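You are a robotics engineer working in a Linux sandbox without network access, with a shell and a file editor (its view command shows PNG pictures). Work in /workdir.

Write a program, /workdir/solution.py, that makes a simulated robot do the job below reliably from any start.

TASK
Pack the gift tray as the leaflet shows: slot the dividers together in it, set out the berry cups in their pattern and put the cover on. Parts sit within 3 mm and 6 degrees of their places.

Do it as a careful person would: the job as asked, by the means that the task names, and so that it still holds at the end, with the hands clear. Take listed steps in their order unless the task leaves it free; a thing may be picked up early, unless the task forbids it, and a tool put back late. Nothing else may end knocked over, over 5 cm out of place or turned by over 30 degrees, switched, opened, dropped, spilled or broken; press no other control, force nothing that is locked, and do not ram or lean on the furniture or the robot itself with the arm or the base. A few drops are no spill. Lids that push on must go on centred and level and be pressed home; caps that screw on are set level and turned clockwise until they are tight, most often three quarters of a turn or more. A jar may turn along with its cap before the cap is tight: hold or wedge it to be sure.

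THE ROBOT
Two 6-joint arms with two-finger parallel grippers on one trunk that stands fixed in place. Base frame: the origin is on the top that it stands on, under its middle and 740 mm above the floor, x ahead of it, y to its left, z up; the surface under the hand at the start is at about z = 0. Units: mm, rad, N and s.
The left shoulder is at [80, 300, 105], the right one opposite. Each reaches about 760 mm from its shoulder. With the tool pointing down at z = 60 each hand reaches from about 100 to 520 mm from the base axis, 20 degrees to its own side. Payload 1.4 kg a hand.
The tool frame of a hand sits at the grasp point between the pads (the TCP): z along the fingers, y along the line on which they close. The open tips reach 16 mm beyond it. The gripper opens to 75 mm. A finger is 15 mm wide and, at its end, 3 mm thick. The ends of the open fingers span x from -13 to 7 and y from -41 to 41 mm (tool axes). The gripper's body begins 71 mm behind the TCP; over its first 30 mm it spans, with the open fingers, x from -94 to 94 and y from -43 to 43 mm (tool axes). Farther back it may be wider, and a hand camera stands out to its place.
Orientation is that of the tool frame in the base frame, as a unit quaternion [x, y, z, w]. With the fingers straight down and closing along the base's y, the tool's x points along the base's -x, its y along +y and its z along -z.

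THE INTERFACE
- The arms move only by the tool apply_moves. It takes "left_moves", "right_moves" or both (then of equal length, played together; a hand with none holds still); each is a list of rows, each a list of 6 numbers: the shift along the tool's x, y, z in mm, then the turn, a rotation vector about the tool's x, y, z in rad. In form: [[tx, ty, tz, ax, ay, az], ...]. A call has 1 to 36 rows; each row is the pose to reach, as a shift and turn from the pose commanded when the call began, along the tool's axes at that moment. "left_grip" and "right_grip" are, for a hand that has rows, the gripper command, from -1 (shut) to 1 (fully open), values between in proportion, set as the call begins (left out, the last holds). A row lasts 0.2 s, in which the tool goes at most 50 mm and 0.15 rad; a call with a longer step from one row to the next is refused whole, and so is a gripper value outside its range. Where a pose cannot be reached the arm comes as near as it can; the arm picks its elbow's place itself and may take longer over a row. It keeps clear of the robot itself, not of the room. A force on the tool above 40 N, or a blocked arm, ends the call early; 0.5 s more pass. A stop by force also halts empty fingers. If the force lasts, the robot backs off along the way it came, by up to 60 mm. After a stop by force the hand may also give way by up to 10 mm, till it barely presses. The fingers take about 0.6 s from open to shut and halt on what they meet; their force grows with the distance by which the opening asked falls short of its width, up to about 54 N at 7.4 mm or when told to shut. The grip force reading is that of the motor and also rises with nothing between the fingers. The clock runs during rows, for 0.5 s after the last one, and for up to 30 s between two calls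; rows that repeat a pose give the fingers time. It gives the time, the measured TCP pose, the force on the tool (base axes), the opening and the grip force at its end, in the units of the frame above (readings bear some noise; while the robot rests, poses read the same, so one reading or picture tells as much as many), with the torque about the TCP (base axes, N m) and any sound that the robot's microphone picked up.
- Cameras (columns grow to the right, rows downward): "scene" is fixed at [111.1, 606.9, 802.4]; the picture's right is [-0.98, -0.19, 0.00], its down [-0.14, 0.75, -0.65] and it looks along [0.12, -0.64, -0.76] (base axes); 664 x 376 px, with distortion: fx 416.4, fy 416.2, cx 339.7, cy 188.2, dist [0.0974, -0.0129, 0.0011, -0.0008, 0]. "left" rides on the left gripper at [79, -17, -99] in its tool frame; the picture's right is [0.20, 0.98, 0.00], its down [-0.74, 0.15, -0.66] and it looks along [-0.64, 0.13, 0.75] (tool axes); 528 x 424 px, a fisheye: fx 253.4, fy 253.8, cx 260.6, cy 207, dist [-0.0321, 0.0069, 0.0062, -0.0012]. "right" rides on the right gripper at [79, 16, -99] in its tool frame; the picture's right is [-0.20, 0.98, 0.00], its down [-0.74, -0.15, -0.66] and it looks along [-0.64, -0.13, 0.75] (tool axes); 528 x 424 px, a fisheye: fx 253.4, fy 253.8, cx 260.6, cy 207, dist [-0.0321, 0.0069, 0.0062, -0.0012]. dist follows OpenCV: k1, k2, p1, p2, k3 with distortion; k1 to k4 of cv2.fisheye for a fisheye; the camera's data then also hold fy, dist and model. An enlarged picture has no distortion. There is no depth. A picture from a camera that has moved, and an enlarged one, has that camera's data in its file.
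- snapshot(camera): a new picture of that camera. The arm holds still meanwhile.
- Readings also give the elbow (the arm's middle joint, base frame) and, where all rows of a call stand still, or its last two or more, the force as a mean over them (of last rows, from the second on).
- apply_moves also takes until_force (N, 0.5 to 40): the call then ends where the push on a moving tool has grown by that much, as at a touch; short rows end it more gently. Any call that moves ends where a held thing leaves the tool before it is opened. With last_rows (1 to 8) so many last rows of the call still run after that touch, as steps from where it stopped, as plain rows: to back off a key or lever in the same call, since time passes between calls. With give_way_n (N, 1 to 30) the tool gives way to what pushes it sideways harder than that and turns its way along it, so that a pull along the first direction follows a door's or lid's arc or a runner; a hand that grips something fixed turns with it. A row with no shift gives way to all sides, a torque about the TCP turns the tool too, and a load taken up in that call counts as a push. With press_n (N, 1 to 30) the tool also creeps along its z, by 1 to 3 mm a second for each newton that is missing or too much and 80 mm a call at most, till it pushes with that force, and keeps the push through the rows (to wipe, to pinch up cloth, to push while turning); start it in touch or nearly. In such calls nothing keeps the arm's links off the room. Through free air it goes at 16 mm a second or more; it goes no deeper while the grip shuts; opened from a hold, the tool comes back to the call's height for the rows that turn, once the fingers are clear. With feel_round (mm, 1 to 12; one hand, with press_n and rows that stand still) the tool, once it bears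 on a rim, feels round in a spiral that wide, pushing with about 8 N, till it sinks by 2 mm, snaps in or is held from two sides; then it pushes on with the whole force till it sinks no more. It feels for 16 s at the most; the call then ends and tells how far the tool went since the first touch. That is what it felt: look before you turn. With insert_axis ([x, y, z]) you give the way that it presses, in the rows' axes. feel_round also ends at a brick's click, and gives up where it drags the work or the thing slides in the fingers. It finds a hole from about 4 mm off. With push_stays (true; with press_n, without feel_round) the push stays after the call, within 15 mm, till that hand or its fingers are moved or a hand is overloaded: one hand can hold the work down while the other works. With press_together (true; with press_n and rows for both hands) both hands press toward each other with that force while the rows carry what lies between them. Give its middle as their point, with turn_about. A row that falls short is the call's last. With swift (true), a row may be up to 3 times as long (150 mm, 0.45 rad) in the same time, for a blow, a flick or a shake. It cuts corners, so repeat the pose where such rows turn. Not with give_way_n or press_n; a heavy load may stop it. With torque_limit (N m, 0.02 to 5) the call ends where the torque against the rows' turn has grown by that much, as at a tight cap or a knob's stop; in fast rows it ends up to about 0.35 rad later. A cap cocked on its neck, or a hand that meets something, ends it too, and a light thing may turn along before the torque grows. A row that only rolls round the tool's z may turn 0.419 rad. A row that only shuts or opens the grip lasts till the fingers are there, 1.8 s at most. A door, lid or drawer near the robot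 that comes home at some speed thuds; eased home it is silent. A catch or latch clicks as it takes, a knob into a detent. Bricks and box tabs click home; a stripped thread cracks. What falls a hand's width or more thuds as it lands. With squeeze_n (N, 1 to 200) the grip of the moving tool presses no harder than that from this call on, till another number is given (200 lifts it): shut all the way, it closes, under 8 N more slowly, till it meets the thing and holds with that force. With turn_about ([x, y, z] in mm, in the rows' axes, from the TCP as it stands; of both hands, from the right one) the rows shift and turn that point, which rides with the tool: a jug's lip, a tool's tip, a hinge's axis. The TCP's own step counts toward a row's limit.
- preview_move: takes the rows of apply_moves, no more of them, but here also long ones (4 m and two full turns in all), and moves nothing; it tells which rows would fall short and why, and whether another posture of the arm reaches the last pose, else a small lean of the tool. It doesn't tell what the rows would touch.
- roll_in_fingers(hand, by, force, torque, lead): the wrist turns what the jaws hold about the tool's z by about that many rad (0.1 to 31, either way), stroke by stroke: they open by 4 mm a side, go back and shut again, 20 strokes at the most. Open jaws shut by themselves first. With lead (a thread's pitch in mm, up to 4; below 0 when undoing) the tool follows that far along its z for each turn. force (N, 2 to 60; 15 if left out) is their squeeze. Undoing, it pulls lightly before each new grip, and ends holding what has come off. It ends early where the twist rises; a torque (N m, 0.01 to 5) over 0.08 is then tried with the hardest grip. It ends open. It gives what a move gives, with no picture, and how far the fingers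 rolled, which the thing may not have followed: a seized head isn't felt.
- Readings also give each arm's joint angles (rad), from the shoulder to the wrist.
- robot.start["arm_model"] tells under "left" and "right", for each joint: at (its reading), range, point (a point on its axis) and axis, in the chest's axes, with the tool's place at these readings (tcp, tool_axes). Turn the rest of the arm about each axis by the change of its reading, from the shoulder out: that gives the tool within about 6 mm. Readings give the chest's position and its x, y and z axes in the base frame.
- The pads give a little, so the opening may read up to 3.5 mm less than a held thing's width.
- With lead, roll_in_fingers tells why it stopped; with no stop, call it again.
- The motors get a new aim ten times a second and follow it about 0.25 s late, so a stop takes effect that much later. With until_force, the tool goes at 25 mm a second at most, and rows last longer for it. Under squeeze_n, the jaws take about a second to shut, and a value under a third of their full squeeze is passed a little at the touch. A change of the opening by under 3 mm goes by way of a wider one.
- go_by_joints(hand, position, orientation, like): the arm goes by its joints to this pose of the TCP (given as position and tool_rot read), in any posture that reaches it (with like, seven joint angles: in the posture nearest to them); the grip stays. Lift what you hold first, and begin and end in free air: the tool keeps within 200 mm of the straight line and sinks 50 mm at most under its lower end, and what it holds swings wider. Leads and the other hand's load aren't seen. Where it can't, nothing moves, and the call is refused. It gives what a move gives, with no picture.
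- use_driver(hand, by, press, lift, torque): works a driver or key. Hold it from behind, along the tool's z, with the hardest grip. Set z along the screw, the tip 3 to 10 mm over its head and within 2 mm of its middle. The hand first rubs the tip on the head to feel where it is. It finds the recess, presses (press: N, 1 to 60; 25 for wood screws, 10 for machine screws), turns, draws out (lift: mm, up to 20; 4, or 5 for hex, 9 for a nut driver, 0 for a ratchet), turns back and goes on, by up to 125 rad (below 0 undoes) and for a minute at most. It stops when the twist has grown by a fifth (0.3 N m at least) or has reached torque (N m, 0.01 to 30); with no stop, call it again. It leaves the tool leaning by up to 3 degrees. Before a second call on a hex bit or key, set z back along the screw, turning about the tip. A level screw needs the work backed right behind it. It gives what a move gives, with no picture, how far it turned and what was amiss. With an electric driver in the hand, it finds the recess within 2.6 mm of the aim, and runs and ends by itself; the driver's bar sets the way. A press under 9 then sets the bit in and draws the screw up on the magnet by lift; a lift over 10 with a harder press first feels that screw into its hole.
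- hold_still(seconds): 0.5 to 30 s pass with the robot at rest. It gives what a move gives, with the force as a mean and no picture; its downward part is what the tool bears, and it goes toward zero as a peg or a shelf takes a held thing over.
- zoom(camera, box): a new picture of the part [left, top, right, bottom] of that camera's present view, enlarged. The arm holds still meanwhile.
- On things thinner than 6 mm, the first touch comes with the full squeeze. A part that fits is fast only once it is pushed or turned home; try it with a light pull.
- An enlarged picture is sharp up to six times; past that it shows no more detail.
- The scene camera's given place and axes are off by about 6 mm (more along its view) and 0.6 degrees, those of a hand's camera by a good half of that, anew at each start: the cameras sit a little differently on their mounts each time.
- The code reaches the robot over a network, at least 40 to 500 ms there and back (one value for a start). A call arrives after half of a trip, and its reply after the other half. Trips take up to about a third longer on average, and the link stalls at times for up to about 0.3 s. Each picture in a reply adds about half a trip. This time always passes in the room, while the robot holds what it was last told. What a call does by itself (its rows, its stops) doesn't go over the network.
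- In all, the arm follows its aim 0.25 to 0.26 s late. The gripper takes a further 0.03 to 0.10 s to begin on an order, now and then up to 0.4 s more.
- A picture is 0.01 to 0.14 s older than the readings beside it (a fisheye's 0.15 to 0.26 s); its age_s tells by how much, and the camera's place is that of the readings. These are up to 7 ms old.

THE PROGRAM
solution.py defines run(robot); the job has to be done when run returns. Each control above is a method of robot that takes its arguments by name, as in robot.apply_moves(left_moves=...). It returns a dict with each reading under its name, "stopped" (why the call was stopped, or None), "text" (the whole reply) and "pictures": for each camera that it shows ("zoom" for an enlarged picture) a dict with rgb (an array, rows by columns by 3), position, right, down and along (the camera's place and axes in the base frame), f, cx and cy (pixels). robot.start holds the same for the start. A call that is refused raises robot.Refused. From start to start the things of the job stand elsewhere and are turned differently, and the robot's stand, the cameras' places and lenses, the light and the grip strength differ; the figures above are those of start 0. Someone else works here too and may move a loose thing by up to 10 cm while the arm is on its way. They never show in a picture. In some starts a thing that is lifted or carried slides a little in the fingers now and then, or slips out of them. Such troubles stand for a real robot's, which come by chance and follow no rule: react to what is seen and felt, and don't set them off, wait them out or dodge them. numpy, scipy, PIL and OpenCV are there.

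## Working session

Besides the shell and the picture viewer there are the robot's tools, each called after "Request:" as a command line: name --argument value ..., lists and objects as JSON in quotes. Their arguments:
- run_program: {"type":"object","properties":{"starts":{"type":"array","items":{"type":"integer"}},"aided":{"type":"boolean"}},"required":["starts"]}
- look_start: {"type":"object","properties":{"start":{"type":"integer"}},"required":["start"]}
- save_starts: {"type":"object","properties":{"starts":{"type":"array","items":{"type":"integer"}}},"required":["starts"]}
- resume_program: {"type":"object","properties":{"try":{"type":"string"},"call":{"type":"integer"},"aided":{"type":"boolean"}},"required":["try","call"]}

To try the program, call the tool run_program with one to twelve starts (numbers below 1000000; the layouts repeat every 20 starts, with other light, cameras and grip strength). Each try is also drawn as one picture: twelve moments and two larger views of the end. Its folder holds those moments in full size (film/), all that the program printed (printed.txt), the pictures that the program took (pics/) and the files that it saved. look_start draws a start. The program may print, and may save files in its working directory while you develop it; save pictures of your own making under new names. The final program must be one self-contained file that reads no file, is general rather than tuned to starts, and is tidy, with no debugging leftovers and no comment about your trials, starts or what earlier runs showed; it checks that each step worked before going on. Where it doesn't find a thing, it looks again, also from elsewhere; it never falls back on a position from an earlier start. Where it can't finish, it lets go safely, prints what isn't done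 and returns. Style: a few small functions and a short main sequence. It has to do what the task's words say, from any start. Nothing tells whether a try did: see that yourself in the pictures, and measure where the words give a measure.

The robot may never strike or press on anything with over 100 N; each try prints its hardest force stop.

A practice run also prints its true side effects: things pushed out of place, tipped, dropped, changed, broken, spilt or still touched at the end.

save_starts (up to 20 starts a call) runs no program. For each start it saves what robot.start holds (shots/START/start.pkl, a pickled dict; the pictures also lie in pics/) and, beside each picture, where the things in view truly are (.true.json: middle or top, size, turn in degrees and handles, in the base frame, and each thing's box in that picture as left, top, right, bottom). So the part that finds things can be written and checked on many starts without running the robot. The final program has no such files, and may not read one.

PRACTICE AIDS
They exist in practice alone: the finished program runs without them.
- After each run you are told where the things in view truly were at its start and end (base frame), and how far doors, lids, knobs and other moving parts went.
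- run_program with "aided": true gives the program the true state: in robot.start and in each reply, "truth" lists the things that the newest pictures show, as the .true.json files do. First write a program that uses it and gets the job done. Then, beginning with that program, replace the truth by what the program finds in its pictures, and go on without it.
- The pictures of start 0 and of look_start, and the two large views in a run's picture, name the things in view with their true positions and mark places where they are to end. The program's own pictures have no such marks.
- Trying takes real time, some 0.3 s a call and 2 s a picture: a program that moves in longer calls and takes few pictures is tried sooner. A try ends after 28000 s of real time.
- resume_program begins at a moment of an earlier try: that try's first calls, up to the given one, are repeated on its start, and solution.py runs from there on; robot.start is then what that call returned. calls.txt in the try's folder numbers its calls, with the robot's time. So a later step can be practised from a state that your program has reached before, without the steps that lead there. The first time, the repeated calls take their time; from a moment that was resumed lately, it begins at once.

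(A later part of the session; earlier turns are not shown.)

```bash
cd /workdir; cat src/d_parts.py src/e_bench.py
```

```text
# ---------------------------------------------------------------- finding the parts

COMPASS = np.stack([np.cos(np.arange(48) * np.pi / 24), np.sin(np.arange(48) * np.pi / 24)], -1)
BERRY_Z, STEM_Z, COVER_TOP = 35.0, 48.5, 65.0


def ground(x, y):
    """The height of what a thing stands on there."""
    on_board = (x > BOARD[0][0]) & (x < BOARD[1][0]) & (abs(y) < BOARD[1][1])
    return np.where(np.maximum(abs(x), abs(y)) < 87, FLOOR_Z, on_board * BOARD_Z)


class Stem:
    """The red spot among a berry's leaves."""

    def point(self, seen):
        """The middle of what shows of it: from the side, that lies lower."""
        return 0, 0, STEM_Z - 4.8 - 6.3 * seen[:3, 2] @ unit(moved(seen, [(0, 0, STEM_Z)])[0])

    def find(self, picture, seen):
        """Its pixel, near where it is expected, or None."""
        point = moved(seen, [self.point(seen)])[0]
        around = plane(np.arange(-24, 24.1, 0.5), np.arange(-24, 24.1, 0.5), 0)[..., :2]
        pixels = (picture.pixels(point) + around * picture.focal[0] / norm(point)).astype(np.float32)
        logs, labels = np.log(cv2.remap(picture.rgb, pixels, None, cv2.INTER_CUBIC).clip(0) + 4), picture.labels_at(pixels)
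        red, leaves = logs[..., 0] - logs[..., 1], (labels == LEAF).astype(np.float32)
        spot = cv2.GaussianBlur(red, (0, 0), 2.4) - cv2.GaussianBlur(red, (0, 0), 8)
        score = spot * (labels > 0) * (norm(around, axis=-1) < 14) * np.minimum(cv2.GaussianBlur(leaves, (0, 0), 12) / 0.08, 1)
        peak = np.unravel_index(score.argmax(), score.shape)
        weights = np.maximum(spot - spot[peak] / 2, 0) * (norm(around - around[peak], axis=-1) < 5)
        return np.tensordot(weights, pixels, 2) / weights.sum() if score[peak] > 0.15 else None

    def matches(self, picture, seen, reach):
        pixel = self.find(picture, seen)
        return NO_MATCHES if pixel is None else (np.tile(self.point(seen), (60, 1)), np.tile(np.eye(2), (30, 1)), np.tile(pixel, 30), 60)


class CupShape(Outlined):
    """A paper cup and its berry: two convex bodies, given by the heights and radii of rings."""
    by_light = 0.5
    RINGS = [[(0, 15.8), (4, 16.7), (9, 17.8), (13, 18.7), (18, 19.8), (22, 20.7)],
             [(22, 16.1), (28, 17.5), (35, 18.1), (41, 17.5), (44.5, 15), (47, 9.5)]]
    POINTS = np.array([[(*r * way, h) for h, r in body for way in COMPASS] for body in RINGS])

    def __init__(self, colour):
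        self.colour = colour

    def extents(self, picture, seen):
        """For each body, point and direction in the picture: how far out the point lies."""
        return picture.pixels(moved(seen, self.POINTS)) @ COMPASS.T

    def outline(self, picture, seen):
        extents = self.extents(picture, seen)
        body, way = np.nonzero(extents.max(1) > extents.max(1)[::-1] - 1)
        points = self.POINTS[body, extents.argmax(1)[body, way]]
        keep = picture.labels_at(picture.pixels(moved(seen, points))) > 0
        return points[keep], COMPASS[way[keep]], np.full(keep.sum(), self.colour), np.full(keep.sum(), TEAL | WOOD)

    def match(self, picture, place):
        """How well the colours bear out a cup in this pose, and the picture's weight."""
        seen = inv(picture.camera) @ place
        middle, calyx = moved(seen, [(0, 0, 22), (0, 0, STEM_Z)])
        scale = picture.focal[0] / norm(middle)
        pixels = picture.pixels(middle) + plane(range(-38, 39, 2), range(-38, 39, 2), 0).reshape(-1, 3)[:, :2] * scale
        labels = picture.labels_at(pixels)
        inside = ((pixels @ COMPASS.T)[:, None] <= self.extents(picture, seen).max(1)).all(2).any(1)
        leafy = norm(pixels - picture.pixels(calyx), axis=1) < 13 * scale
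        ours, leaves = (labels & self.colour > 0) | (labels & (LEAF | RED) > 0) & leafy, labels == LEAF
        overlap = (ours & inside).sum() / (((ours | inside) & (labels > 0) & ~(leafy & ~ours)).sum() + 1)
        facing = np.clip(-seen[:3, 2] @ unit(calyx), 0, 0.5)
        return (overlap + ((leaves & leafy).sum() - (leaves & inside & ~leafy).sum() - 25 * facing * (labels[leafy] > 0).mean()).clip(-15, 15) / 100,
                (labels[inside] > 0).mean() ** 4 * scale ** 2)


def on_side(tilt):
    return pose((0, 0, 20)) @ about("y", tilt) @ pose((0, 0, -22))


def cup_poses(x, y):
    """How a cup with its middle over this spot may rest: upright, or on its side in any direction."""
    level = pose((x, y, ground(x, y)))
    return [level] + [level @ about("z", yaw) @ on_side(tilt) for tilt in (100, 78) for yaw in range(0, 360, 30)]


def measure_cup(pictures, cup, guesses):
    """The best of these poses after fitting each to the nearest clear picture: its match by colour and by stem, and the pose."""
    shape = cup.shapes[0]
    views = sorted(pictures, key=lambda picture: -shape.match(picture, guesses[0])[1])[:3]
    results = []
    for guess in guesses:
        cov = spread((8, 8, 0.1), 0.03 if lean(guess) < 5 else (0.5, 0.5, 15))
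        place, shares = fit_pose(views[:1], cup.shapes, guess, pose(moved(guess, [(0, 0, 22)])[0]), cov, (12, 6, 3, 2))
        scores, weights = np.array([shape.match(picture, place) for picture in views]).T
        results.append((scores @ weights / (weights.sum() + 0.1), shares[1], place))
    return max(results, key=lambda result: result[0] + 0.1 * result[1])


def cup_spots(pictures, colour):
    """Spots of a cup's size and colour, best first."""
    grid = plane(range(-240, 340, 4), range(-560, 600, 4), 22)
    grid[..., 2] += ground(grid[..., 0], grid[..., 1])
    votes, weight = np.zeros(grid.shape[:2]), 0.15
    for picture in pictures:
        seen = moved(inv(picture.camera), grid)
        pixels, scale = picture.pixels(seen), picture.focal[0] / norm(seen, axis=-1)
        sums = cv2.integral((picture.labels & colour > 0) * np.uint8(1) | (picture.labels == LEAF))
        shares = []
        for half in (13, 42):
            (u0, v0), (u1, v1) = (np.moveaxis(np.clip(pixels + s * (half * scale[..., None] + 1), 0, picture.labels.shape[::-1]), -1, 0).astype(int) for s in (-1, 1))
            shares.append((sums[v1, u1] - sums[v0, u1] - sums[v1, u0] + sums[v0, u0]) / np.maximum((u1 - u0) * (v1 - v0), 1))
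        trust = (picture.labels_at(pixels) > 0) * scale ** 3
        votes, weight = votes + trust * (shares[0] - shares[1]), weight + trust
    votes = cv2.blur(votes / weight, (3, 3))
    peaks = (votes == cv2.dilate(votes, np.ones((15, 15)))) & (votes > 0.2)
    return grid[peaks][np.argsort(-votes[peaks])]


RIBBONS = Boxes([((-92, -8, COVER_TOP - 0.3), (92, 8, COVER_TOP), RIBBON), ((-8, -92, COVER_TOP - 0.3), (8, 92, COVER_TOP), RIBBON)],
                ANY & ~RIBBON & ~PINK)


def flat_spot(pictures, colour, height, pattern):
    """A thing's pose on the board, roughly: where its colour, at this height, forms a square pattern."""
    grid = plane(range(-250, 420, 3), range(-600, 600, 3), height)
    labels = np.array([p.labels_on(grid) for p in pictures])
    trust = (labels > 0) * np.array([(200 / norm(grid - p.camera[:3, 3], axis=-1)) ** 3 for p in pictures])
    score, place = best_match(grid, [((labels == colour) * trust).sum(0) / (trust.sum(0) + 0.02)],
                              lambda x, y: [pattern(*np.sort([abs(x), abs(y)], 0))], 48, range(-44, 45, 4))
    return place if score > 150 else None


def strip_line(pictures, colour, near):
    """The pose of a divider's middle line, roughly: along the points over the mat that show its colour from several sides."""
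    grid, votes = np.array([plane(*(np.arange(-180, 181, 3) + near[:2, None]), z) for z in range(13, 80, 3)]), 0
    for picture in pictures:
        eye, pixels = picture.camera[:3, 3], picture.pixels(moved(inv(picture.camera), grid))
        behind = eye + (grid - eye) * (eye[2] - BOARD_Z) / (eye[2] - grid[..., 2:])
        labels = np.bitwise_or.reduce([picture.labels_at(pixels + step) for step in 2 * COMPASS[::12]])
        labels *= ((behind > np.add(MAT[0], 6)) & (behind < np.subtract(MAT[1], 6)))[..., :2].all(-1)
        votes = votes + np.where(labels & colour, 1, -1.0 * (labels > 0))
    filled = (votes >= 2) & (grid[..., 2] > ground(grid[..., 0], grid[..., 1]))
    score, place = best_match(grid[0], [(votes * filled).max(0)], lambda x, y: [1.0 * (abs(x) < 84) * (abs(y) < 5)], 30, range(0, 180, 3))
    if score > 60:
        points = moved(inv(place), grid[filled])
        points = points[(abs(points[:, :2]) < (84, 20)).all(1)]
        (yaw, rise), middle = np.polyfit(points[:, 0], points[:, 1:], 1)
        return place @ pose((0, *middle), (0, -np.arctan(rise), yaw))


def slot_contrast(pictures, place, heights):
    """How clearly slots show between these heights of a divider."""
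    points = np.array([plane(np.arange(-7, 7.1, 0.5) + x, [0], z)[:, 0] for x in (-PITCH / 2, PITCH / 2) for z in np.linspace(*heights, 5)])
    total = 0
    for picture in pictures:
        pixels = picture.pixels(moved(inv(picture.camera) @ place, points)).astype(np.float32)
        across = cv2.remap(picture.rgb, pixels, None, cv2.INTER_LINEAR).reshape(2, 5, -1, 3).mean(1)
        dips = norm(across[:, 7:-7] - (across[:, :-14] + across[:, 14:]) / 2, axis=-1)
        total += dips.max(1) @ (picture.labels_at(pixels) > 0).reshape(2, -1).all(1)
    return total


class Grip:
    """A way to hold a part: tool poses in its frame and what speaks against each. The openings are those to approach with,
    the least and the most when held, and to let go with; slip is how it may come to sit differently in the fingers.
    The ground may stop the tips short by give, and the part may be rocked lengthwise by sway as it goes in or out."""

    def __init__(self, poses, costs, openings, squeeze, slip, give=0, sway=0):
        self.poses, self.costs, self.squeeze, self.slip, self.give, self.sway = poses, costs(poses), squeeze, slip, give, sway
        self.wide, self.least, self.most, self.loose = openings


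class Part:
    """A part and where it is believed to be; its frame is at the middle of its underside.

    BULK: blocks that fill it. TURNS: the turns that leave it the same. GRIP: how it is usually held.
    STAGES: heights above its place where it is lined up, and how closely. TOLERANCE: how far off it may end.
    DRIFT: how it may lie differently. SLIDES: how it may slide far in the fingers. SURE: a match that leaves no doubt.
    HEADINGS: the ways it may stand. LYING: how it may lie on its side.
    """
    SURE, SLIDES, HEADINGS = 0.4, [pose((0, 0, 10)), *turns("y", (-15, 15, -35, 35))], turns("z", [0])

    def __init__(self, name, shapes, place):
        self.name, self.shapes, self.place = name, shapes, place
        self.in_hand, self.lost, self.packed, self.failed_grips = None, place is None, False, []

    def blocks(self):
        return [] if self.place is None else [(self.place @ frame, half, rounding) for frame, half, rounding in self.BULK]

    def balls(self, place):
        """Balls (x, y, z, radius) that fill it in this pose."""
        return np.array([(*point, rounding) for frame, half, rounding in self.BULK for point in moved(
            place @ frame, list(itertools.product(*(np.linspace(-h, h, int(h / 15) + 1 + (h > 0)) for h in half))))])

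    def fitted(self, picture):
        """Its pose as a picture has it, and how well that matches."""
        place, shares = fit_pose([picture], self.shapes, self.place, self.place, self.DRIFT, (10, 6, 3, 2))
        return place, shares[0]

    def measure(self, picture, least=None):
        """Corrects its place by a picture. Tells whether the match is sure, or at least as good as asked."""
        place, match = self.fitted(picture)
        if match > self.SURE:
            self.place = place
        return match > (least or self.SURE)

    def measure_in_hand(self, picture, tool, slip):
        """Corrects how it sits in the fingers."""
        pads = tool @ pose((0, 0, 8))
        for k, slide in enumerate([np.eye(4), *self.SLIDES]):
            guess = pads @ slide @ inv(pads) @ tool @ self.in_hand
            place, shares = fit_pose([picture], self.shapes, guess, pads, slip, (20, 10, 6, 3, 2))
            if max(shares) > (0.72 if k else 0.35):
                self.in_hand = inv(tool) @ place
            if max(shares) > (0.72 if k else 0.6):
                break
        self.place = tool @ self.in_hand

    def leeway(self):
        """Turns that closing fingers may give it."""
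        return [np.eye(4)]

    def miss(self, goal):
        """How far it is from a pose; 1 is as far as is tolerated."""
        return norm(vector6(inv(goal @ self.TURNS) @ self.place) / self.TOLERANCE, axis=1).min()


class Tray(Part):
    BULK, DRIFT = [block(*box) for box in TRAY], spread((0.6, 0.6, 0.01), (0.003, 0.003, 0.25))

    def __init__(self):
        super().__init__("tray", [Boxes([(*box, PURPLE) for box in TRAY], TEAL | WOOD)], np.eye(4))

    def spot(self, pictures):
        return flat_spot(pictures, PURPLE, 25, lambda across, along: np.select([along < 75, along < 97, along < 120], [0, 1, -1.0]))

    def covers(self, poses):
        """Which of these poses lie in or over the tray."""
        return abs((inv(self.place) @ poses)[..., :2, 3]).max(-1) < 80

    def holds(self, part):
        return part.place is not None and part.in_hand is None and self.covers(part.place)


class Strip(Part):
    BULK, TURNS, HEADINGS = [block((-83, 0, 1), (83, 0, 27), 1)], turns("z", (0, 180)), turns("z", (0, 45, 90, 135))
    LYING = pose((0, 14, 7)) @ about("x", 90) @ TURNS
    GRIP = Grip(pairs([pose((x, 0, z)) for x in (-50, -35, -20, -8, 4, 20, 35, 50) for z in (21, 24)],
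                      DOWN @ turns("y", (-22, -11, 0, 15)) @ pose((0, 0, -10))),
                lambda poses: abs(poses[:, 0, 3] + 8) / 8 + poses[:, 2, 3] / 3,
                (14, 0.3, 3, 9), 25, spread((3, 0.3, 2), (0.3, 3, 0.4)), sway=2)
    BY_EDGES = Grip(pairs(pose([(x, -5, 14) for x in (-64, -46, -12, 12, 46, 64)]) @ about("x", 90),
                          pairs(turns("z", (0, 180)), turns("y", (-15, 0, 15))) @ pose((0, 0, -16))),
                    lambda poses: 30 * abs(poses[:, 0, 2]) + abs(abs(poses[:, 0, 3]) - 52) / 3,
                    (40, 22, 31, 40), 10, spread((3, 0.3, 2), (5, 3, 0.4)), give=7)
    HOVER, STAGES, LEVER, TOLERANCE = 35, [(32, 1.2)], 85, (10, 2.4, 4.5, 0.12, 0.035, 0.03)
    DRIFT = spread((1.5, 1.5, 1.0), (0.6, 0.7, 1.5))

    def __init__(self, name, colour, holder):
        super().__init__(name, [Boxes([((-84.5, -1, 0), (84.5, 1, 28), colour | PINK)], TEAL | PURPLE, 0.3)], pose((*holder, BOARD_Z)) @ about("z", 90))
        self.colour = colour

    def leeway(self):
        """If it leans, the fingers may come more upright than it is."""
        angle = min(np.degrees(np.arcsin(abs(self.place[2, 1:3]).min())), 25)
        return pose((0, 0, 17)) @ turns("x", (0, -angle, angle) if angle > 8 else [0]) @ pose((0, 0, -17))

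    def find(self, whole, known):
        """Finds it near where it was, beside the known blocks, however it stands or lies. If it lies, its slots tell which edge is its top."""
        pictures = [picture.without(known) for picture in whole]
        line, middle = strip_line(pictures, self.colour, self.place[:3, 3]), pose((0, 0, 14))
        guesses = [self.place @ middle, *([] if line is None else line @ turns("x", range(-60, 91, 30)))]
        self.place, shares = fit_pose(pictures, self.shapes, self.place, self.place, self.DRIFT, (10, 6, 3, 2))
        if sorted(shares)[-2] < 0.58:
            self.place, shares = max((fit_pose(pictures, self.shapes, guess @ inv(middle), guess, spread((12, 6, 6), (15, 4, 3)), (20, 12, 6, 3, 2))
                                      for guess in guesses), key=lambda result: sum(result[1]))
        self.lost = sorted(shares)[-2] < self.SURE
        slots_up = slot_contrast(whole, self.place, (17, 25)) > slot_contrast(whole, self.place, (3, 11))
        if lean(self.place) > 135 or lean(self.place) > 45 and slots_up != (self.colour == GOLD):
            self.place = self.place @ middle @ about("x", 180) @ inv(middle)


class Cup(Part):
    BULK, TURNS = [block((0, 0, 20), (0, 0, 31), 20)], turns("z", range(0, 360, 15))
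    LYING = on_side(100) @ turns("z", (0, 180))
    GRIP = Grip(pairs(pose((0, 0, BERRY_Z)) @ DOWN @ turns("y", range(-130, 131, 10)), pose([(0, 0, -7), (0, 0, -11)])),
                lambda poses: np.tile([0, 3.0], len(poses) // 2) + 15 * np.maximum(poses[:, 2, 2], 0),
                (58, 30, 43, 46), 10, spread((0.7, 0.3, 1.5), (2.5, 0.7, 0.3)))
    NARROW = Grip(pairs(pairs(pose([(0, 0, 10), (0, 0, BERRY_Z)]), turns("z", (0, 7.5))), DOWN @ turns("y", range(-130, 131, 10)) @ pose((0, 0, -11))),
                  lambda poses: 10 + 15 * np.maximum(poses[:, 2, 2], 0), (47, 30, 43, 47), 10, GRIP.slip)
    HOVER, STAGES, LEVER, TOLERANCE = 52, [(52, 5), (5, 1.3)], 30, (2, 2, 4, 0.08, 0.08, 10)
    SURE, SLIDES = 0.6, []

    def __init__(self, name, colour):
        super().__init__(name, [CupShape(colour), Stem()], None)

    def fitted(self, picture):
        """A slanting look tells little of how far away the cup stands."""
        by_colour, by_stem, place = measure_cup([picture], self, [self.place])
        sight = unit(moved(place, [(0, 0, BERRY_Z)])[0] - picture.camera[:3, 3]) * (1, 1, 0)
        place[:3, 3] -= sight * (sight @ (place - self.place)[:3, 3]) * norm(sight) ** 6
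        return place, max(by_colour + 0.15 * (norm((place - self.place)[:3, 3]) < 5), by_stem)


class Cover(Part):
    BULK, TURNS = [block((-92, -92, 0), (92, 92, COVER_TOP)), block((0, 0, 70), (0, 0, 70), 20)], turns("z", range(0, 360, 90))
    GRIP = Grip(pairs(turns("z", range(0, 360, 30)), pose((0, 0, COVER_TOP + 10)) @ DOWN @ turns("y", (-30, -15, 0)) @ pose((0, 0, -10))),
                lambda poses: 0, (60, 22, 44, 56), 30, spread((3, 1, 3), (2, 4, 3)))
    HOVER, STAGES, LEVER, TOLERANCE = 57, [(57, 4), (34, 1.5), (6, 1.5)], 90, (2.2, 2.2, 4, 0.04, 0.04, 0.05)
    DRIFT = spread((6, 6, 1), (2, 2, 4))

    def __init__(self):
        super().__init__("cover", [RIBBONS], None)

    def fitted(self, picture):
        """It may also lie aslant on other things."""
        place, match = super().fitted(picture)
        if match < 0.7:
            aslant, shares = fit_pose([picture], self.shapes, self.place, self.place, spread(20, 10), (40, 20, 10, 6, 3, 2))
            if shares[0] > match + 0.1:
                return aslant, shares[0]
        return place, match

    def spot(self, pictures):
        place = flat_spot(pictures, RIBBON, BOARD_Z + COVER_TOP, lambda across, along: (along < 92) * np.select([across < 9, across < 30], [1, -0.3]))
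        return None if place is None else raised(place, BOARD_Z)


# ---------------------------------------------------------------- keeping clear

def hand_balls(width, camera):
    """Balls (x, y, z, radius) that fill the gripper, in the tool's frame."""
    finger = [(4, 14.5, 1.5), (-3, 14.5, 1.5), (4, 0, 2.3), (-7, 0, 2.3), (-17, 0, 2.3), (4, -14, 3.3), (-10, -14, 3.3),
              (-23, -14, 3.3), (2, -33, 7), (-16, -33, 7), (-34, -33, 7), (0, -52, 10), (-28, -52, 10), (-54, -54, 10), (-87, -68, 10)]
    return np.array([(x, s * (width / 2 + r), z, r) for x, z, r in finger for s in (-1, 1)]
                    + [(x, y, -86, 16) for x in (-5, -40, -75) for y in np.linspace(-1, 1, 4) * max(30, 11 + width / 2)]
                    + [(-44, 0, -130, 32), (-44, 0, -180, 32), (45, 0, -110, 15), (*camera + (4, 0, -7), 23)])


def depth_to(blocks, points):
    """How far each point is from the nearest of these blocks."""
    least = np.full(points.shape[:-1], np.inf)
    for frame, half, rounding in blocks:
        beyond = abs((points - frame[:3, 3]) @ frame[:3, :3]) - half
        least = np.minimum(least, norm(np.maximum(beyond, 0), axis=-1) + np.minimum(beyond.max(-1), 0) - rounding)
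    return least


LEAFLET = pose((228, 10, 0)) @ about("y", 27)
FURNITURE = [block((-2000, -2000, -100), (2000, 2000, 0)), block(*BOARD), *(block(*box) for box in HOLDER_BLOCKS), block((0, -225, 0), (4, 225, 300), 0, LEAFLET),
             block((-900, -900, 0), (900, -640, 900)), block((430, -900, 0), (900, 900, 900))]
MAST = rod(np.array([5, 0, 85]), np.array([-290, 0, 950]), 25)
BODY = [MAST, block((-15, -15, 0), (15, 15, 45), 35), *(block((25, y - 100, 0), (95, y + 100, 5)) for y in (-300, 300)),
        *(block((60, y, low), (60, y, 105), radius) for y in (-300, 300) for low, radius in ((0, 40), (105, 58)))]
GUARDED = [MAST, block((-30, -30, 0), (30, 30, 90), 8), *(block((29, y - 105, 0), (94, y + 105, 62)) for y in (-300, 300))]
LAYER = block((-400, -700, 0), (400, 700, 100))


class Bench:
    """The arms and the parts, and moves that keep clear of them."""

    def __init__(self, robot, stand, parts):
        self.arms = [Arm(robot, side, stand) for side in SIDES]
        self.arms[0].partner, self.arms[1].partner = self.arms[::-1]
        self.tray, self.parts = Tray(), parts

    def robot_blocks(self):
        """The robot's mast and its arms' feet."""
        left, right = (arm.shoulder() * (1, 1, 0) for arm in self.arms)
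        stand = pose((left + right) / 2, (0, 0, np.arctan2((right - left)[0], (left - right)[1]))) @ pose((-60, 0, 0))
        return [(stand @ frame, half, rounding) for frame, half, rounding in BODY]

    def others(self, without):
        return [b for part in self.parts if part is not without and not part.lost for b in part.blocks()]

    def obstacles(self, without, give=0):
        """What the arms have to keep clear of, with the ground lowered by give."""
        blocks = [*FURNITURE, *self.robot_blocks(), *self.tray.blocks(), *self.others(without)]
        return [(raised(frame, -give * (frame[2, 3] + half[2] <= FLOOR_Z + 1)), half, rounding) for frame, half, rounding in blocks]

    def arm_blocks(self, arm, posture):
        """An arm in this posture; its hand in detail if it holds out a divider."""
        tool, _, pivots = arm.truly(posture)
        hand = [block(ball[:3], ball[:3], ball[3] + 10, tool) for ball in hand_balls(arm.width, arm.lens[:3, 3])] if arm.offers else []
        return [rod(*pivots[1:3], 50), rod(*pivots[2:4], 50), *(hand or [block((-80, -45, -200), (90, 45, 0), 25, tool)])]

    def waiting(self, arm):
        """The posture in which an arm waits while the other works."""
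        aside = np.array([(yaw, *FOLDED) for yaw in (-0.9, -0.6, -0.3, 0)])
        return arm.joints if arm.offers else aside[np.minimum(self.clearance(arm, aside, FURNITURE), 70).argmax()]

    def clearance(self, arm, postures, blocks, width=None):
        """For each posture, the least distance between these blocks and the forearm, the hand and its load."""
        tool, _, pivots = arm.truly(postures)
        balls = hand_balls(width or arm.width, arm.lens[:3, 3])
        if arm.load and not width:
            balls = np.vstack([balls, arm.load.balls(arm.load.in_hand)])
        points = np.concatenate([moved(tool, balls[:, :3]), pivots[:, 2:5], pivots[:, 2:4].mean(1, keepdims=True)], 1)
        return (depth_to(blocks, points) - np.r_[balls[:, 3], 60, 55, 55, 45]).min(1)

    def room(self, arm, postures, blocks, width=None):
        """The same, and also to where the robot, going by its readings, stops the hand short of its own body."""
        tool, _, pivots = arm.chain(postures)
        balls = hand_balls(width or arm.width, arm.lens[:3, 3])
        points, upper_arm = moved(tool, balls[:, :3]), np.linspace(pivots[:, 1:2], pivots[:, 2:3], 6)
        depths = [depth_to(GUARDED, points), *(norm(points - centre, axis=-1) - radius for centre, radius in zip(upper_arm, (48, 39, 39)))]
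        return np.minimum(self.clearance(arm, postures, blocks, width), (np.min(depths, 0) - 13 - 0.6 * balls[:, 3]).min(1))

    def travel(self, arm, goal):
        """Goes to a posture, straight or up and over, whichever keeps clearer and above the loose things."""
        ends = np.array([arm.joints, goal])
        tools, ways = arm.truly(ends)[0], [ends]
        blocks = self.obstacles(arm.load) + self.arm_blocks(arm.partner, arm.partner.joints)
        for height in (100, 125, 150, 180, 220):
            lifted = tools.copy()
            lifted[:, 2, 3] = np.maximum(tools[:, 2, 3], height)
            ways.append(np.insert(ends, 1, arm.solve(lifted, ends)[0], 0))

        def cost(way):
            rows = np.array(arm.paced(way, 12, 0.1))
            return (np.maximum(22 - self.room(arm, rows, blocks), 0) ** 3
                    + 20 * np.clip(5 - self.clearance(arm, rows, [LAYER]), 0, 40) + 60).sum()
        arm.droop = np.zeros(6)
        return arm.follow(np.repeat(min(ways, key=cost)[1:], 2, 0)[:-1])

    def use(self, arm):
        """Swings the other arm out of the way, unless it holds something out to this one."""
        other = arm.partner
        if abs(self.waiting(other) - other.joints).max() > 0.1:
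            self.travel(other, self.waiting(other))

    def view(self, arm, target, heading):
        """Takes a picture of a place, from the side at this heading if that is clear and near at hand."""
        goals = pose((*target[:2], 30)) @ pairs(turns("z", range(0, 360, 15)), DOWN @ turns("y", range(-45, 31, 15))) @ pose((-10, 0, -135))
        postures, short = arm.solve(goals)
        aside = (goals @ arm.lens)[:, :2, 3] - target[:2] - 110 * np.array([np.cos(heading), np.sin(heading)])
        cost = (short + np.maximum(25 - self.room(arm, postures, self.obstacles(arm.load) + [LAYER]), 0) * 5
                + 8 * abs(postures - arm.joints).max(1) + 60 * goals[:, 2, 2] + 0.25 * norm(aside, axis=1))
        self.use(arm)
        self.travel(arm, postures[cost.argmin()])
        return self.look(arm)

    def look(self, arm):
        """Takes a picture, and notes whether the tray is where it was."""
        picture, place = arm.look(self.tray, all(part.packed or isinstance(part, Cover) for part in self.parts))
        self.move_tray(place)
        if picture.shares[1] > 0.25 or self.tray.covers(arm.tool):
            self.tray.lost = picture.shares[1] <= 0.25
        return picture

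    def move_tray(self, place):
        """Corrects the tray's place. What lies in it goes along."""
        for part in filter(self.tray.holds, self.parts):
            part.place = place @ inv(self.tray.place) @ part.place
        self.tray.place = place

    def in_view(self, picture, part):
        """Whether a good deal of the part would show in the picture."""
        points = part.balls(part.place)[:, :3]
        sight = np.linspace(points, picture.camera[:3, 3], 20)
        return ((picture.labels_on(points) > 0) & (depth_to(self.others(part), sight).min(0) > 0)).mean() > 0.5

    def nearest_arm(self, place):
        return min(self.arms, key=lambda arm: norm(arm.shoulder()[:2] - place[:2]))
```

```bash
cd /workdir; sed -n 1,290p src/f_steps.py
```

```text
# ---------------------------------------------------------------- looking for the parts

def look_over(bench, arm_spots, heading):
    """Pictures of these places, each by the given arm."""
    return [bench.view(arm, spot, heading + 2.1 * k) for k, (arm, spot) in enumerate(arm_spots)]


def survey(bench, heading):
    """Pictures of the whole table. Each arm begins with the tray, which corrects it."""
    spots = np.array([(x, y) for y in (360, 180, 0, -180, -360) for x in (-110, 160)])
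    return look_over(bench, [(arm, spot) for arm in bench.arms
                             for spot in [(0, 0)] + [s for s in spots if bench.nearest_arm(s) is arm]], heading)


def find_cups(bench, pictures, cups):
    """Gives lost cups of one colour the best places in the pictures that nothing else explains."""
    taken = FURNITURE[2:] + bench.robot_blocks() + bench.others(None)
    spots = [spot for spot in cup_spots(pictures, cups[0].shapes[0].colour) if depth_to(taken, spot) > 10]
    found = sorted((measure_cup(pictures, cups[0], cup_poses(*spot[:2])) for spot in spots[:len(cups) + 3]), key=lambda result: -result[0])
    for cup, (by_colour, by_stem, place) in zip(cups, found):
        if by_colour + 0.15 * by_stem > 0.58:
            cup.place, cup.lost = place, False


def find_flat(pictures, part):
    """Finds the tray or the cover."""
    place = part.spot(pictures)
    if place is not None:
        part.place = place
        nearest = sorted(pictures, key=lambda p: norm(p.pixels(moved(inv(p.camera), part.balls(place)[:, :3]).mean(0)) - p.centre * (1, 0.6)))
        part.lost = not any(part.measure(picture) for picture in nearest[:3])


def find_lost(bench, pictures):
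    if bench.tray.lost:
        found = Tray()
        found.DRIFT = spread((4, 4, 0.01), (0.003, 0.003, 3))
        find_flat(pictures, found)
        bench.move_tray(found.place)
    for part in bench.parts:
        if part.lost and isinstance(part, Cover):
            find_flat(pictures, part)
        elif part.lost and isinstance(part, Strip):
            nearest = sorted(pictures, key=lambda picture: norm((picture.camera - part.place)[:3, 3]))
            part.find(nearest[:4], FURNITURE[2:-3] + bench.others(part))
    for colour in (PINK, WHITE, DARK):
        cups = [part for part in bench.parts if part.lost and isinstance(part, Cup) and part.shapes[0].colour == colour]
        if cups:
            find_cups(bench, pictures, cups)


def search(bench):
    """Looks for whatever is lost near where it was, and then all over the table."""
    for attempt in range(5):
        lost = [part for part in [bench.tray, *bench.parts] if part.lost]
        if not lost:
            return
        if attempt < 2 and lost[0].place is not None:
            spot = lost[0].place[:3, 3]
            find_lost(bench, look_over(bench, [(bench.nearest_arm(spot), spot)] * 3, attempt))
        elif attempt < 4:
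            find_lost(bench, survey(bench, attempt))
    raise Failed(f"the {lost[0].name} was not found")


def check_around(bench, arm, part, wary):
    """Measures a part, and if wary its neighbours, in a new picture. Fails if one of them has been moved."""
    picture, before = bench.look(arm), part.place
    part.lost = not part.measure(picture) and not arm.partner.load
    for other in bench.parts if wary else []:
        near = depth_to(other.blocks(), before[:3, 3]) < 170 and not bench.tray.holds(other)
        if other is not part and near and not isinstance(other, Strip) and bench.in_view(picture, other):
            other.lost = not other.measure(picture, 0.18)
    if any(other.lost for other in bench.parts) or norm(gap(part.place, before) * np.repeat([1, 40], 3)) > 12:
        raise Failed("something has been moved")


# ---------------------------------------------------------------- planning

class Goals:
    """Poses, in the tray's frame, where a part may be set down, and what speaks against each."""

    def __init__(self, poses, costs=0.0, most=1000):
        costs = costs + np.zeros(len(poses))
        best = np.argsort(costs, kind="stable")[:min(most, np.isfinite(costs).sum())]
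        self.poses, self.costs = poses[best], costs[best]


def reach_costs(bench, arm, part, tools, width, blocks):
    """What speaks against each tool pose, coming from above; infinite where it is out of reach or would touch."""
    costs, down = np.full(len(tools), np.inf), np.flatnonzero(tools[:, 2, 2] < -0.55)
    if len(down):
        low, short = arm.solve(tools[down])
        down, low = down[short < 0.5], low[short < 0.5]
    if len(down):
        high, short = arm.solve(arm.backed(tools[down], part.HOVER), low)
        postures = np.array([low, high])
        room = bench.room(arm, postures.reshape(-1, 6), blocks, width).reshape(2, -1).min(0)
        spare = np.minimum(postures - arm.limits[0], arm.limits[1] - postures).min((0, 2))
        costs[down] = np.where((room > 0.5) & (short < 0.5), 30 / np.clip(room, 0.5, 20) + 25 * (1 + tools[down, 2, 2]) + 0.3 / (spare + 0.05), np.inf)
    return costs


def from_above(bench, tools):
    """Which tool poses point down enough to set a part down. In the tray the hand stays nearly upright, so that its camera sees the work."""
    return tools[..., 2, 2] < np.where(bench.tray.covers(tools) & (tools[..., 2, 3] < 110), -0.92, -0.55)


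def goal_costs(bench, arm, part, goals, grip, grasp):
    """What speaks against each goal, for a part that is held so."""
    tools = bench.tray.place @ goals.poses @ grasp
    return reach_costs(bench, arm, part, tools, grip.loose, bench.obstacles(part)) + goals.costs + 100 * ~from_above(bench, tools)


def move_costs(bench, arm, part, starts, goals, grip):
    """For each start pose and grasp: what speaks against gripping the part so and bringing it to the best of the goals."""
    picks, puts = starts[:, None] @ grip.poses, bench.tray.place @ goals.poses[:, None] @ grip.poses
    costs, usable = np.full(picks.shape[:2], np.inf), from_above(bench, puts).any(0)
    blocks = bench.obstacles(part, grip.give) + bench.arm_blocks(arm.partner, bench.waiting(arm.partner))
    costs[:, usable] = reach_costs(bench, arm, part, picks[:, usable].reshape(-1, 4, 4), grip.wide, blocks).reshape(len(starts), -1)
    for k in np.flatnonzero(np.isfinite(costs.min(0))):
        costs[:, k] += goal_costs(bench, arm, part, goals, grip, grip.poses[k]).min()
    slant = np.maximum(0.5 - picks[..., 2, :3] @ unit(arm.lens[:3, 3]), 0)
    tried = sum(norm(gap(picks, tool) * np.repeat([1, 40], 3), axis=-1) < 14 for tool in part.failed_grips)
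    return costs + grip.costs + 20 * slant + 25 * tried


class Move:
    """The best way to bring a part to one of some goals: the arm, the part's turn, the grasp and how the part then sits.
    With onward goals, the other hand takes it over and brings it there."""

    def __init__(self, bench, part, goals, grip=None, arms=None, onward=None):
        self.part, self.goals, self.grip, self.onward = part, goals, grip or part.GRIP, onward
        arms, leeway = arms or bench.arms, part.leeway()
        costs = np.array([[move_costs(bench, arm, part, part.place @ part.TURNS @ roll, goals, self.grip) + 4 * bool(k)
                           for k, roll in enumerate(leeway)] for arm in arms])
        arm, roll, turn, grasp = np.unravel_index(costs.argmin(), costs.shape)
        self.cost, self.arm, self.turn = costs.min(), arms[arm], part.TURNS[turn]
        self.grasp, self.in_hand = leeway[roll] @ self.grip.poses[grasp], inv(self.grip.poses[grasp])


def onward_costs(bench, part, poses, goals, arms=None):
    """What speaks against a further move from each of these poses, given in groups that look alike, to the goals."""
    costs = [move_costs(bench, arm, part, bench.tray.place @ poses.reshape(-1, 4, 4), goals, part.GRIP) for arm in arms or bench.arms]
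    return 15 + np.reshape(costs, (len(costs), len(poses), -1)).min((0, 2))


def room_at(bench, part, poses):
    """How far the part would be from all other things, in each of these poses."""
    balls = part.balls(np.eye(4))
    return (depth_to(bench.obstacles(part)[2:], moved(poses, balls[:, :3])) - balls[:, 3]).min(1)


def resting_places(bench, part, near, shun=(0, 0, 1000)):
    """Free and level spots where a part can wait, near one place and well away from another. Dividers show only on the mat."""
    spots, balls = plane(range(-165, 300, 45), range(-540, 541, 45), 0).reshape(-1, 3), part.balls(np.eye(4))
    spots[:, 2] = ground(spots[:, 0], spots[:, 1])
    poses = pairs(pose(spots[spots[:, 2] >= BOARD_Z * isinstance(part, Strip)]), part.HEADINGS)
    spots, points, room = poses[:, :3, 3], moved(poses, balls[:, :3]), room_at(bench, part, poses)
    level = np.all([ground(points[..., 0] + x, points[..., 1] + y) == spots[:, 2:] for x, y in COMPASS[6::12] * (balls[0, 3] * 2 + 5)], (0, 2))
    reach = np.min([abs(norm(spots - arm.shoulder(), axis=1) - 300) for arm in bench.arms], 0)
    costs = 300 / np.clip(room, 1, 60) + (reach + norm(spots - near, axis=1)) / 50
    free = level & (room > 12) & (norm(points - shun, axis=-1).min(1) > 125)
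    return Goals(inv(bench.tray.place) @ poses, np.where(free, costs, np.inf), 10 + 4 * len(part.HEADINGS))


def varied(goals, changes, costs=0.0):
    """Each goal with each of these changes."""
    return Goals(pairs(goals.poses, changes), (goals.costs[:, None] + costs + np.zeros(len(changes))).ravel())


def some_turns(part):
    return part.TURNS[::len(part.TURNS) // 12 or 1]


def choices(bench, part, goal):
    """Moves that get a part toward its goal, simplest first."""
    yield Move(bench, part, goal)
    upright, here = lean(part.place) < 45, part.place[:3, 3]
    middle = np.mean([arm.shoulder() for arm in bench.arms], 0) + (200, 0, 0)
    spots = resting_places(bench, part, middle if isinstance(part, Strip) else (here + bench.tray.place[:3, 3]) / 2)
    onward = np.minimum(onward_costs(bench, part, spots.poses[:, None] @ some_turns(part), goal), np.inf if upright else 60)
    spots = varied(Goals(spots.poses, spots.costs + onward), some_turns(part))
    if upright:
        yield Move(bench, part, spots)
        if isinstance(part, Cup):
            yield Move(bench, part, spots, part.NARROW)
    else:
        yield from passing(bench, part, middle, spots) if isinstance(part, Strip) else righting(bench, part, spots)
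    for other in bench.parts:
        if other is not part and not other.packed and not isinstance(other, Strip) and depth_to(other.blocks(), here) < 100:
            yield Move(bench, other, aside(bench, other, here))


def passing(bench, strip, middle, spots):
    """Moves for a divider that lies flat: one hand lifts it by its edges and holds it out aslant, and the other stands it up."""
    between = pose(middle * (1, 1, 0) + list(itertools.product((-30, 30), (-70, 0, 70), (70, 100))))
    for arm, yaw in zip(bench.arms, (0, 180)):
        poses = pairs(between, turns("z", range(yaw - 40, yaw + 41, 20)) @ about("x", 45))
        poses = inv(bench.tray.place) @ poses[room_at(bench, strip, poses) > 15]
        goals = Goals(poses, onward_costs(bench, strip, poses[:, None] @ strip.TURNS, spots, [arm.partner]), 20)
        yield Move(bench, strip, goals, strip.BY_EDGES, [arm], spots)


def righting(bench, cup, spots):
    """Moves for a cup on its side: stand it up, if need be leaning a little, as it rights itself; or lay it where that is easier."""
    tilts = np.array([0, -10, 10, -20, 20])
    upright = varied(spots, [raised(about("y", tilt), 16 * abs(np.sin(np.radians(tilt)))) for tilt in tilts], tilts ** 2 / 40)
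    yield Move(bench, cup, upright)
    lying = spots.poses[:, None] @ cup.LYING
    lying = varied(Goals(lying[:, 0], onward_costs(bench, cup, lying, upright)), turns("z", (0, 180)))
    yield Move(bench, cup, lying)
    yield Move(bench, cup, lying, cup.NARROW)


def aside(bench, part, shun=(0, 0, 1000)):
    """Goals that only get a part out of the way, as it stands or lies."""
    spots = varied(resting_places(bench, part, part.place[:3, 3], shun), some_turns(part), 150)
    return spots if lean(part.place) < 40 else varied(spots, part.LYING)


def best_shove(bench, arm, cup):
    """The first and last pose in which the shut hand best pushes a cup away from its shoulder."""
    x, y, _ = moved(cup.place, [(0, 0, 12)])[0]
    ways, blocks = np.c_[COMPASS[::2], np.zeros(24)], bench.obstacles(cup)
    ways = ways[np.min([room_at(bench, cup, pose(far * ways) @ cup.place) for far in (25, 50)], 0) > 2]
    hands = pairs(pairs(turns("z", range(0, 360, 30)), turns("y", (15, 25, 35))), DOWN @ turns("z", range(0, 360, 45)) @ pose((0, 0, -16)))
    tools = pose(np.multiply.outer((-36, -5, 25), ways) + (x, y, ground(x, y) + 15))[:, :, None] @ hands
    costs = np.repeat(-norm(50 * ways + (x, y, 0) - arm.shoulder(), axis=1), len(hands))
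    for poses, avoid in zip(tools.reshape(3, -1, 4, 4), (blocks + cup.blocks(), blocks, blocks)):
        costs += reach_costs(bench, arm, cup, poses, 1, avoid)
    if np.isinf(costs).all():
        raise Failed(f"no hand can reach the {cup.name}")
    return tools.reshape(3, -1, 4, 4)[::2, costs.argmin()]


def next_move(bench, part, goal):
    """The move to make next; stray cups in the tray come first."""
    for other in bench.parts:
        if isinstance(other, Cup) and other is not part and not other.packed and bench.tray.holds(other):
            return Move(bench, other, aside(bench, other))
    moves = []
    for move in choices(bench, part, goal):
        moves.append(move)
        if min(move.cost for move in moves) < 45 * len(moves):
            break
    return min(moves, key=lambda move: move.cost)


# ---------------------------------------------------------------- picking and placing

def check_grip(arm):
    """Fails if the opening shows that the part is not in the hand."""
    part = arm.load
    part.place = arm.tool @ part.in_hand
    if not arm.hold.least < arm.width < arm.hold.most:
        part.lost, part.in_hand, arm.load = True, None, None
        arm.grip(arm.hold.loose)
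        raise Failed(f"the {part.name} is not in the hand")


def watch(bench, arm):
    """Checks that the part is still in the hand, and by a picture how it sits there."""
    check_grip(arm)
    arm.load.measure_in_hand(bench.look(arm), arm.tool, arm.hold.slip)


def sway(bench, arm):
    """The shift by which the held part is rocked, which is done only in the tray."""
    return arm.hold.sway * arm.load.place[:3, 0] * bench.tray.covers(arm.load.place)


def lift(bench, arm, height):
    """Lifts the held part. If the tray hangs on it, both are set down again."""
    start, rocking, inside = arm.tool, sway(bench, arm), arm.load.place[2, 3] < RIM_Z - 5
    arm.glide(pose(height * arm.way_out(start)) @ start, 4 if rocking.any() else 10, rocking)
    watch(bench, arm)
    if rocking.any() and inside and bench.tray.lost:
        arm.glide(raised(start, -10), 4, rocking)
        arm.load.lost = True
        let_go(arm)
        raise Failed("the tray comes along")


def approach(bench, arm, part, grasp, give=0, wary=False):
    """Brings the hand down to a pose in a part's frame while looking at it."""
    above = arm.backed(part.place @ grasp, max(125 - (part.place @ grasp)[2, 3], 45))
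    bench.travel(arm, arm.solve(above[None])[0][0])
```

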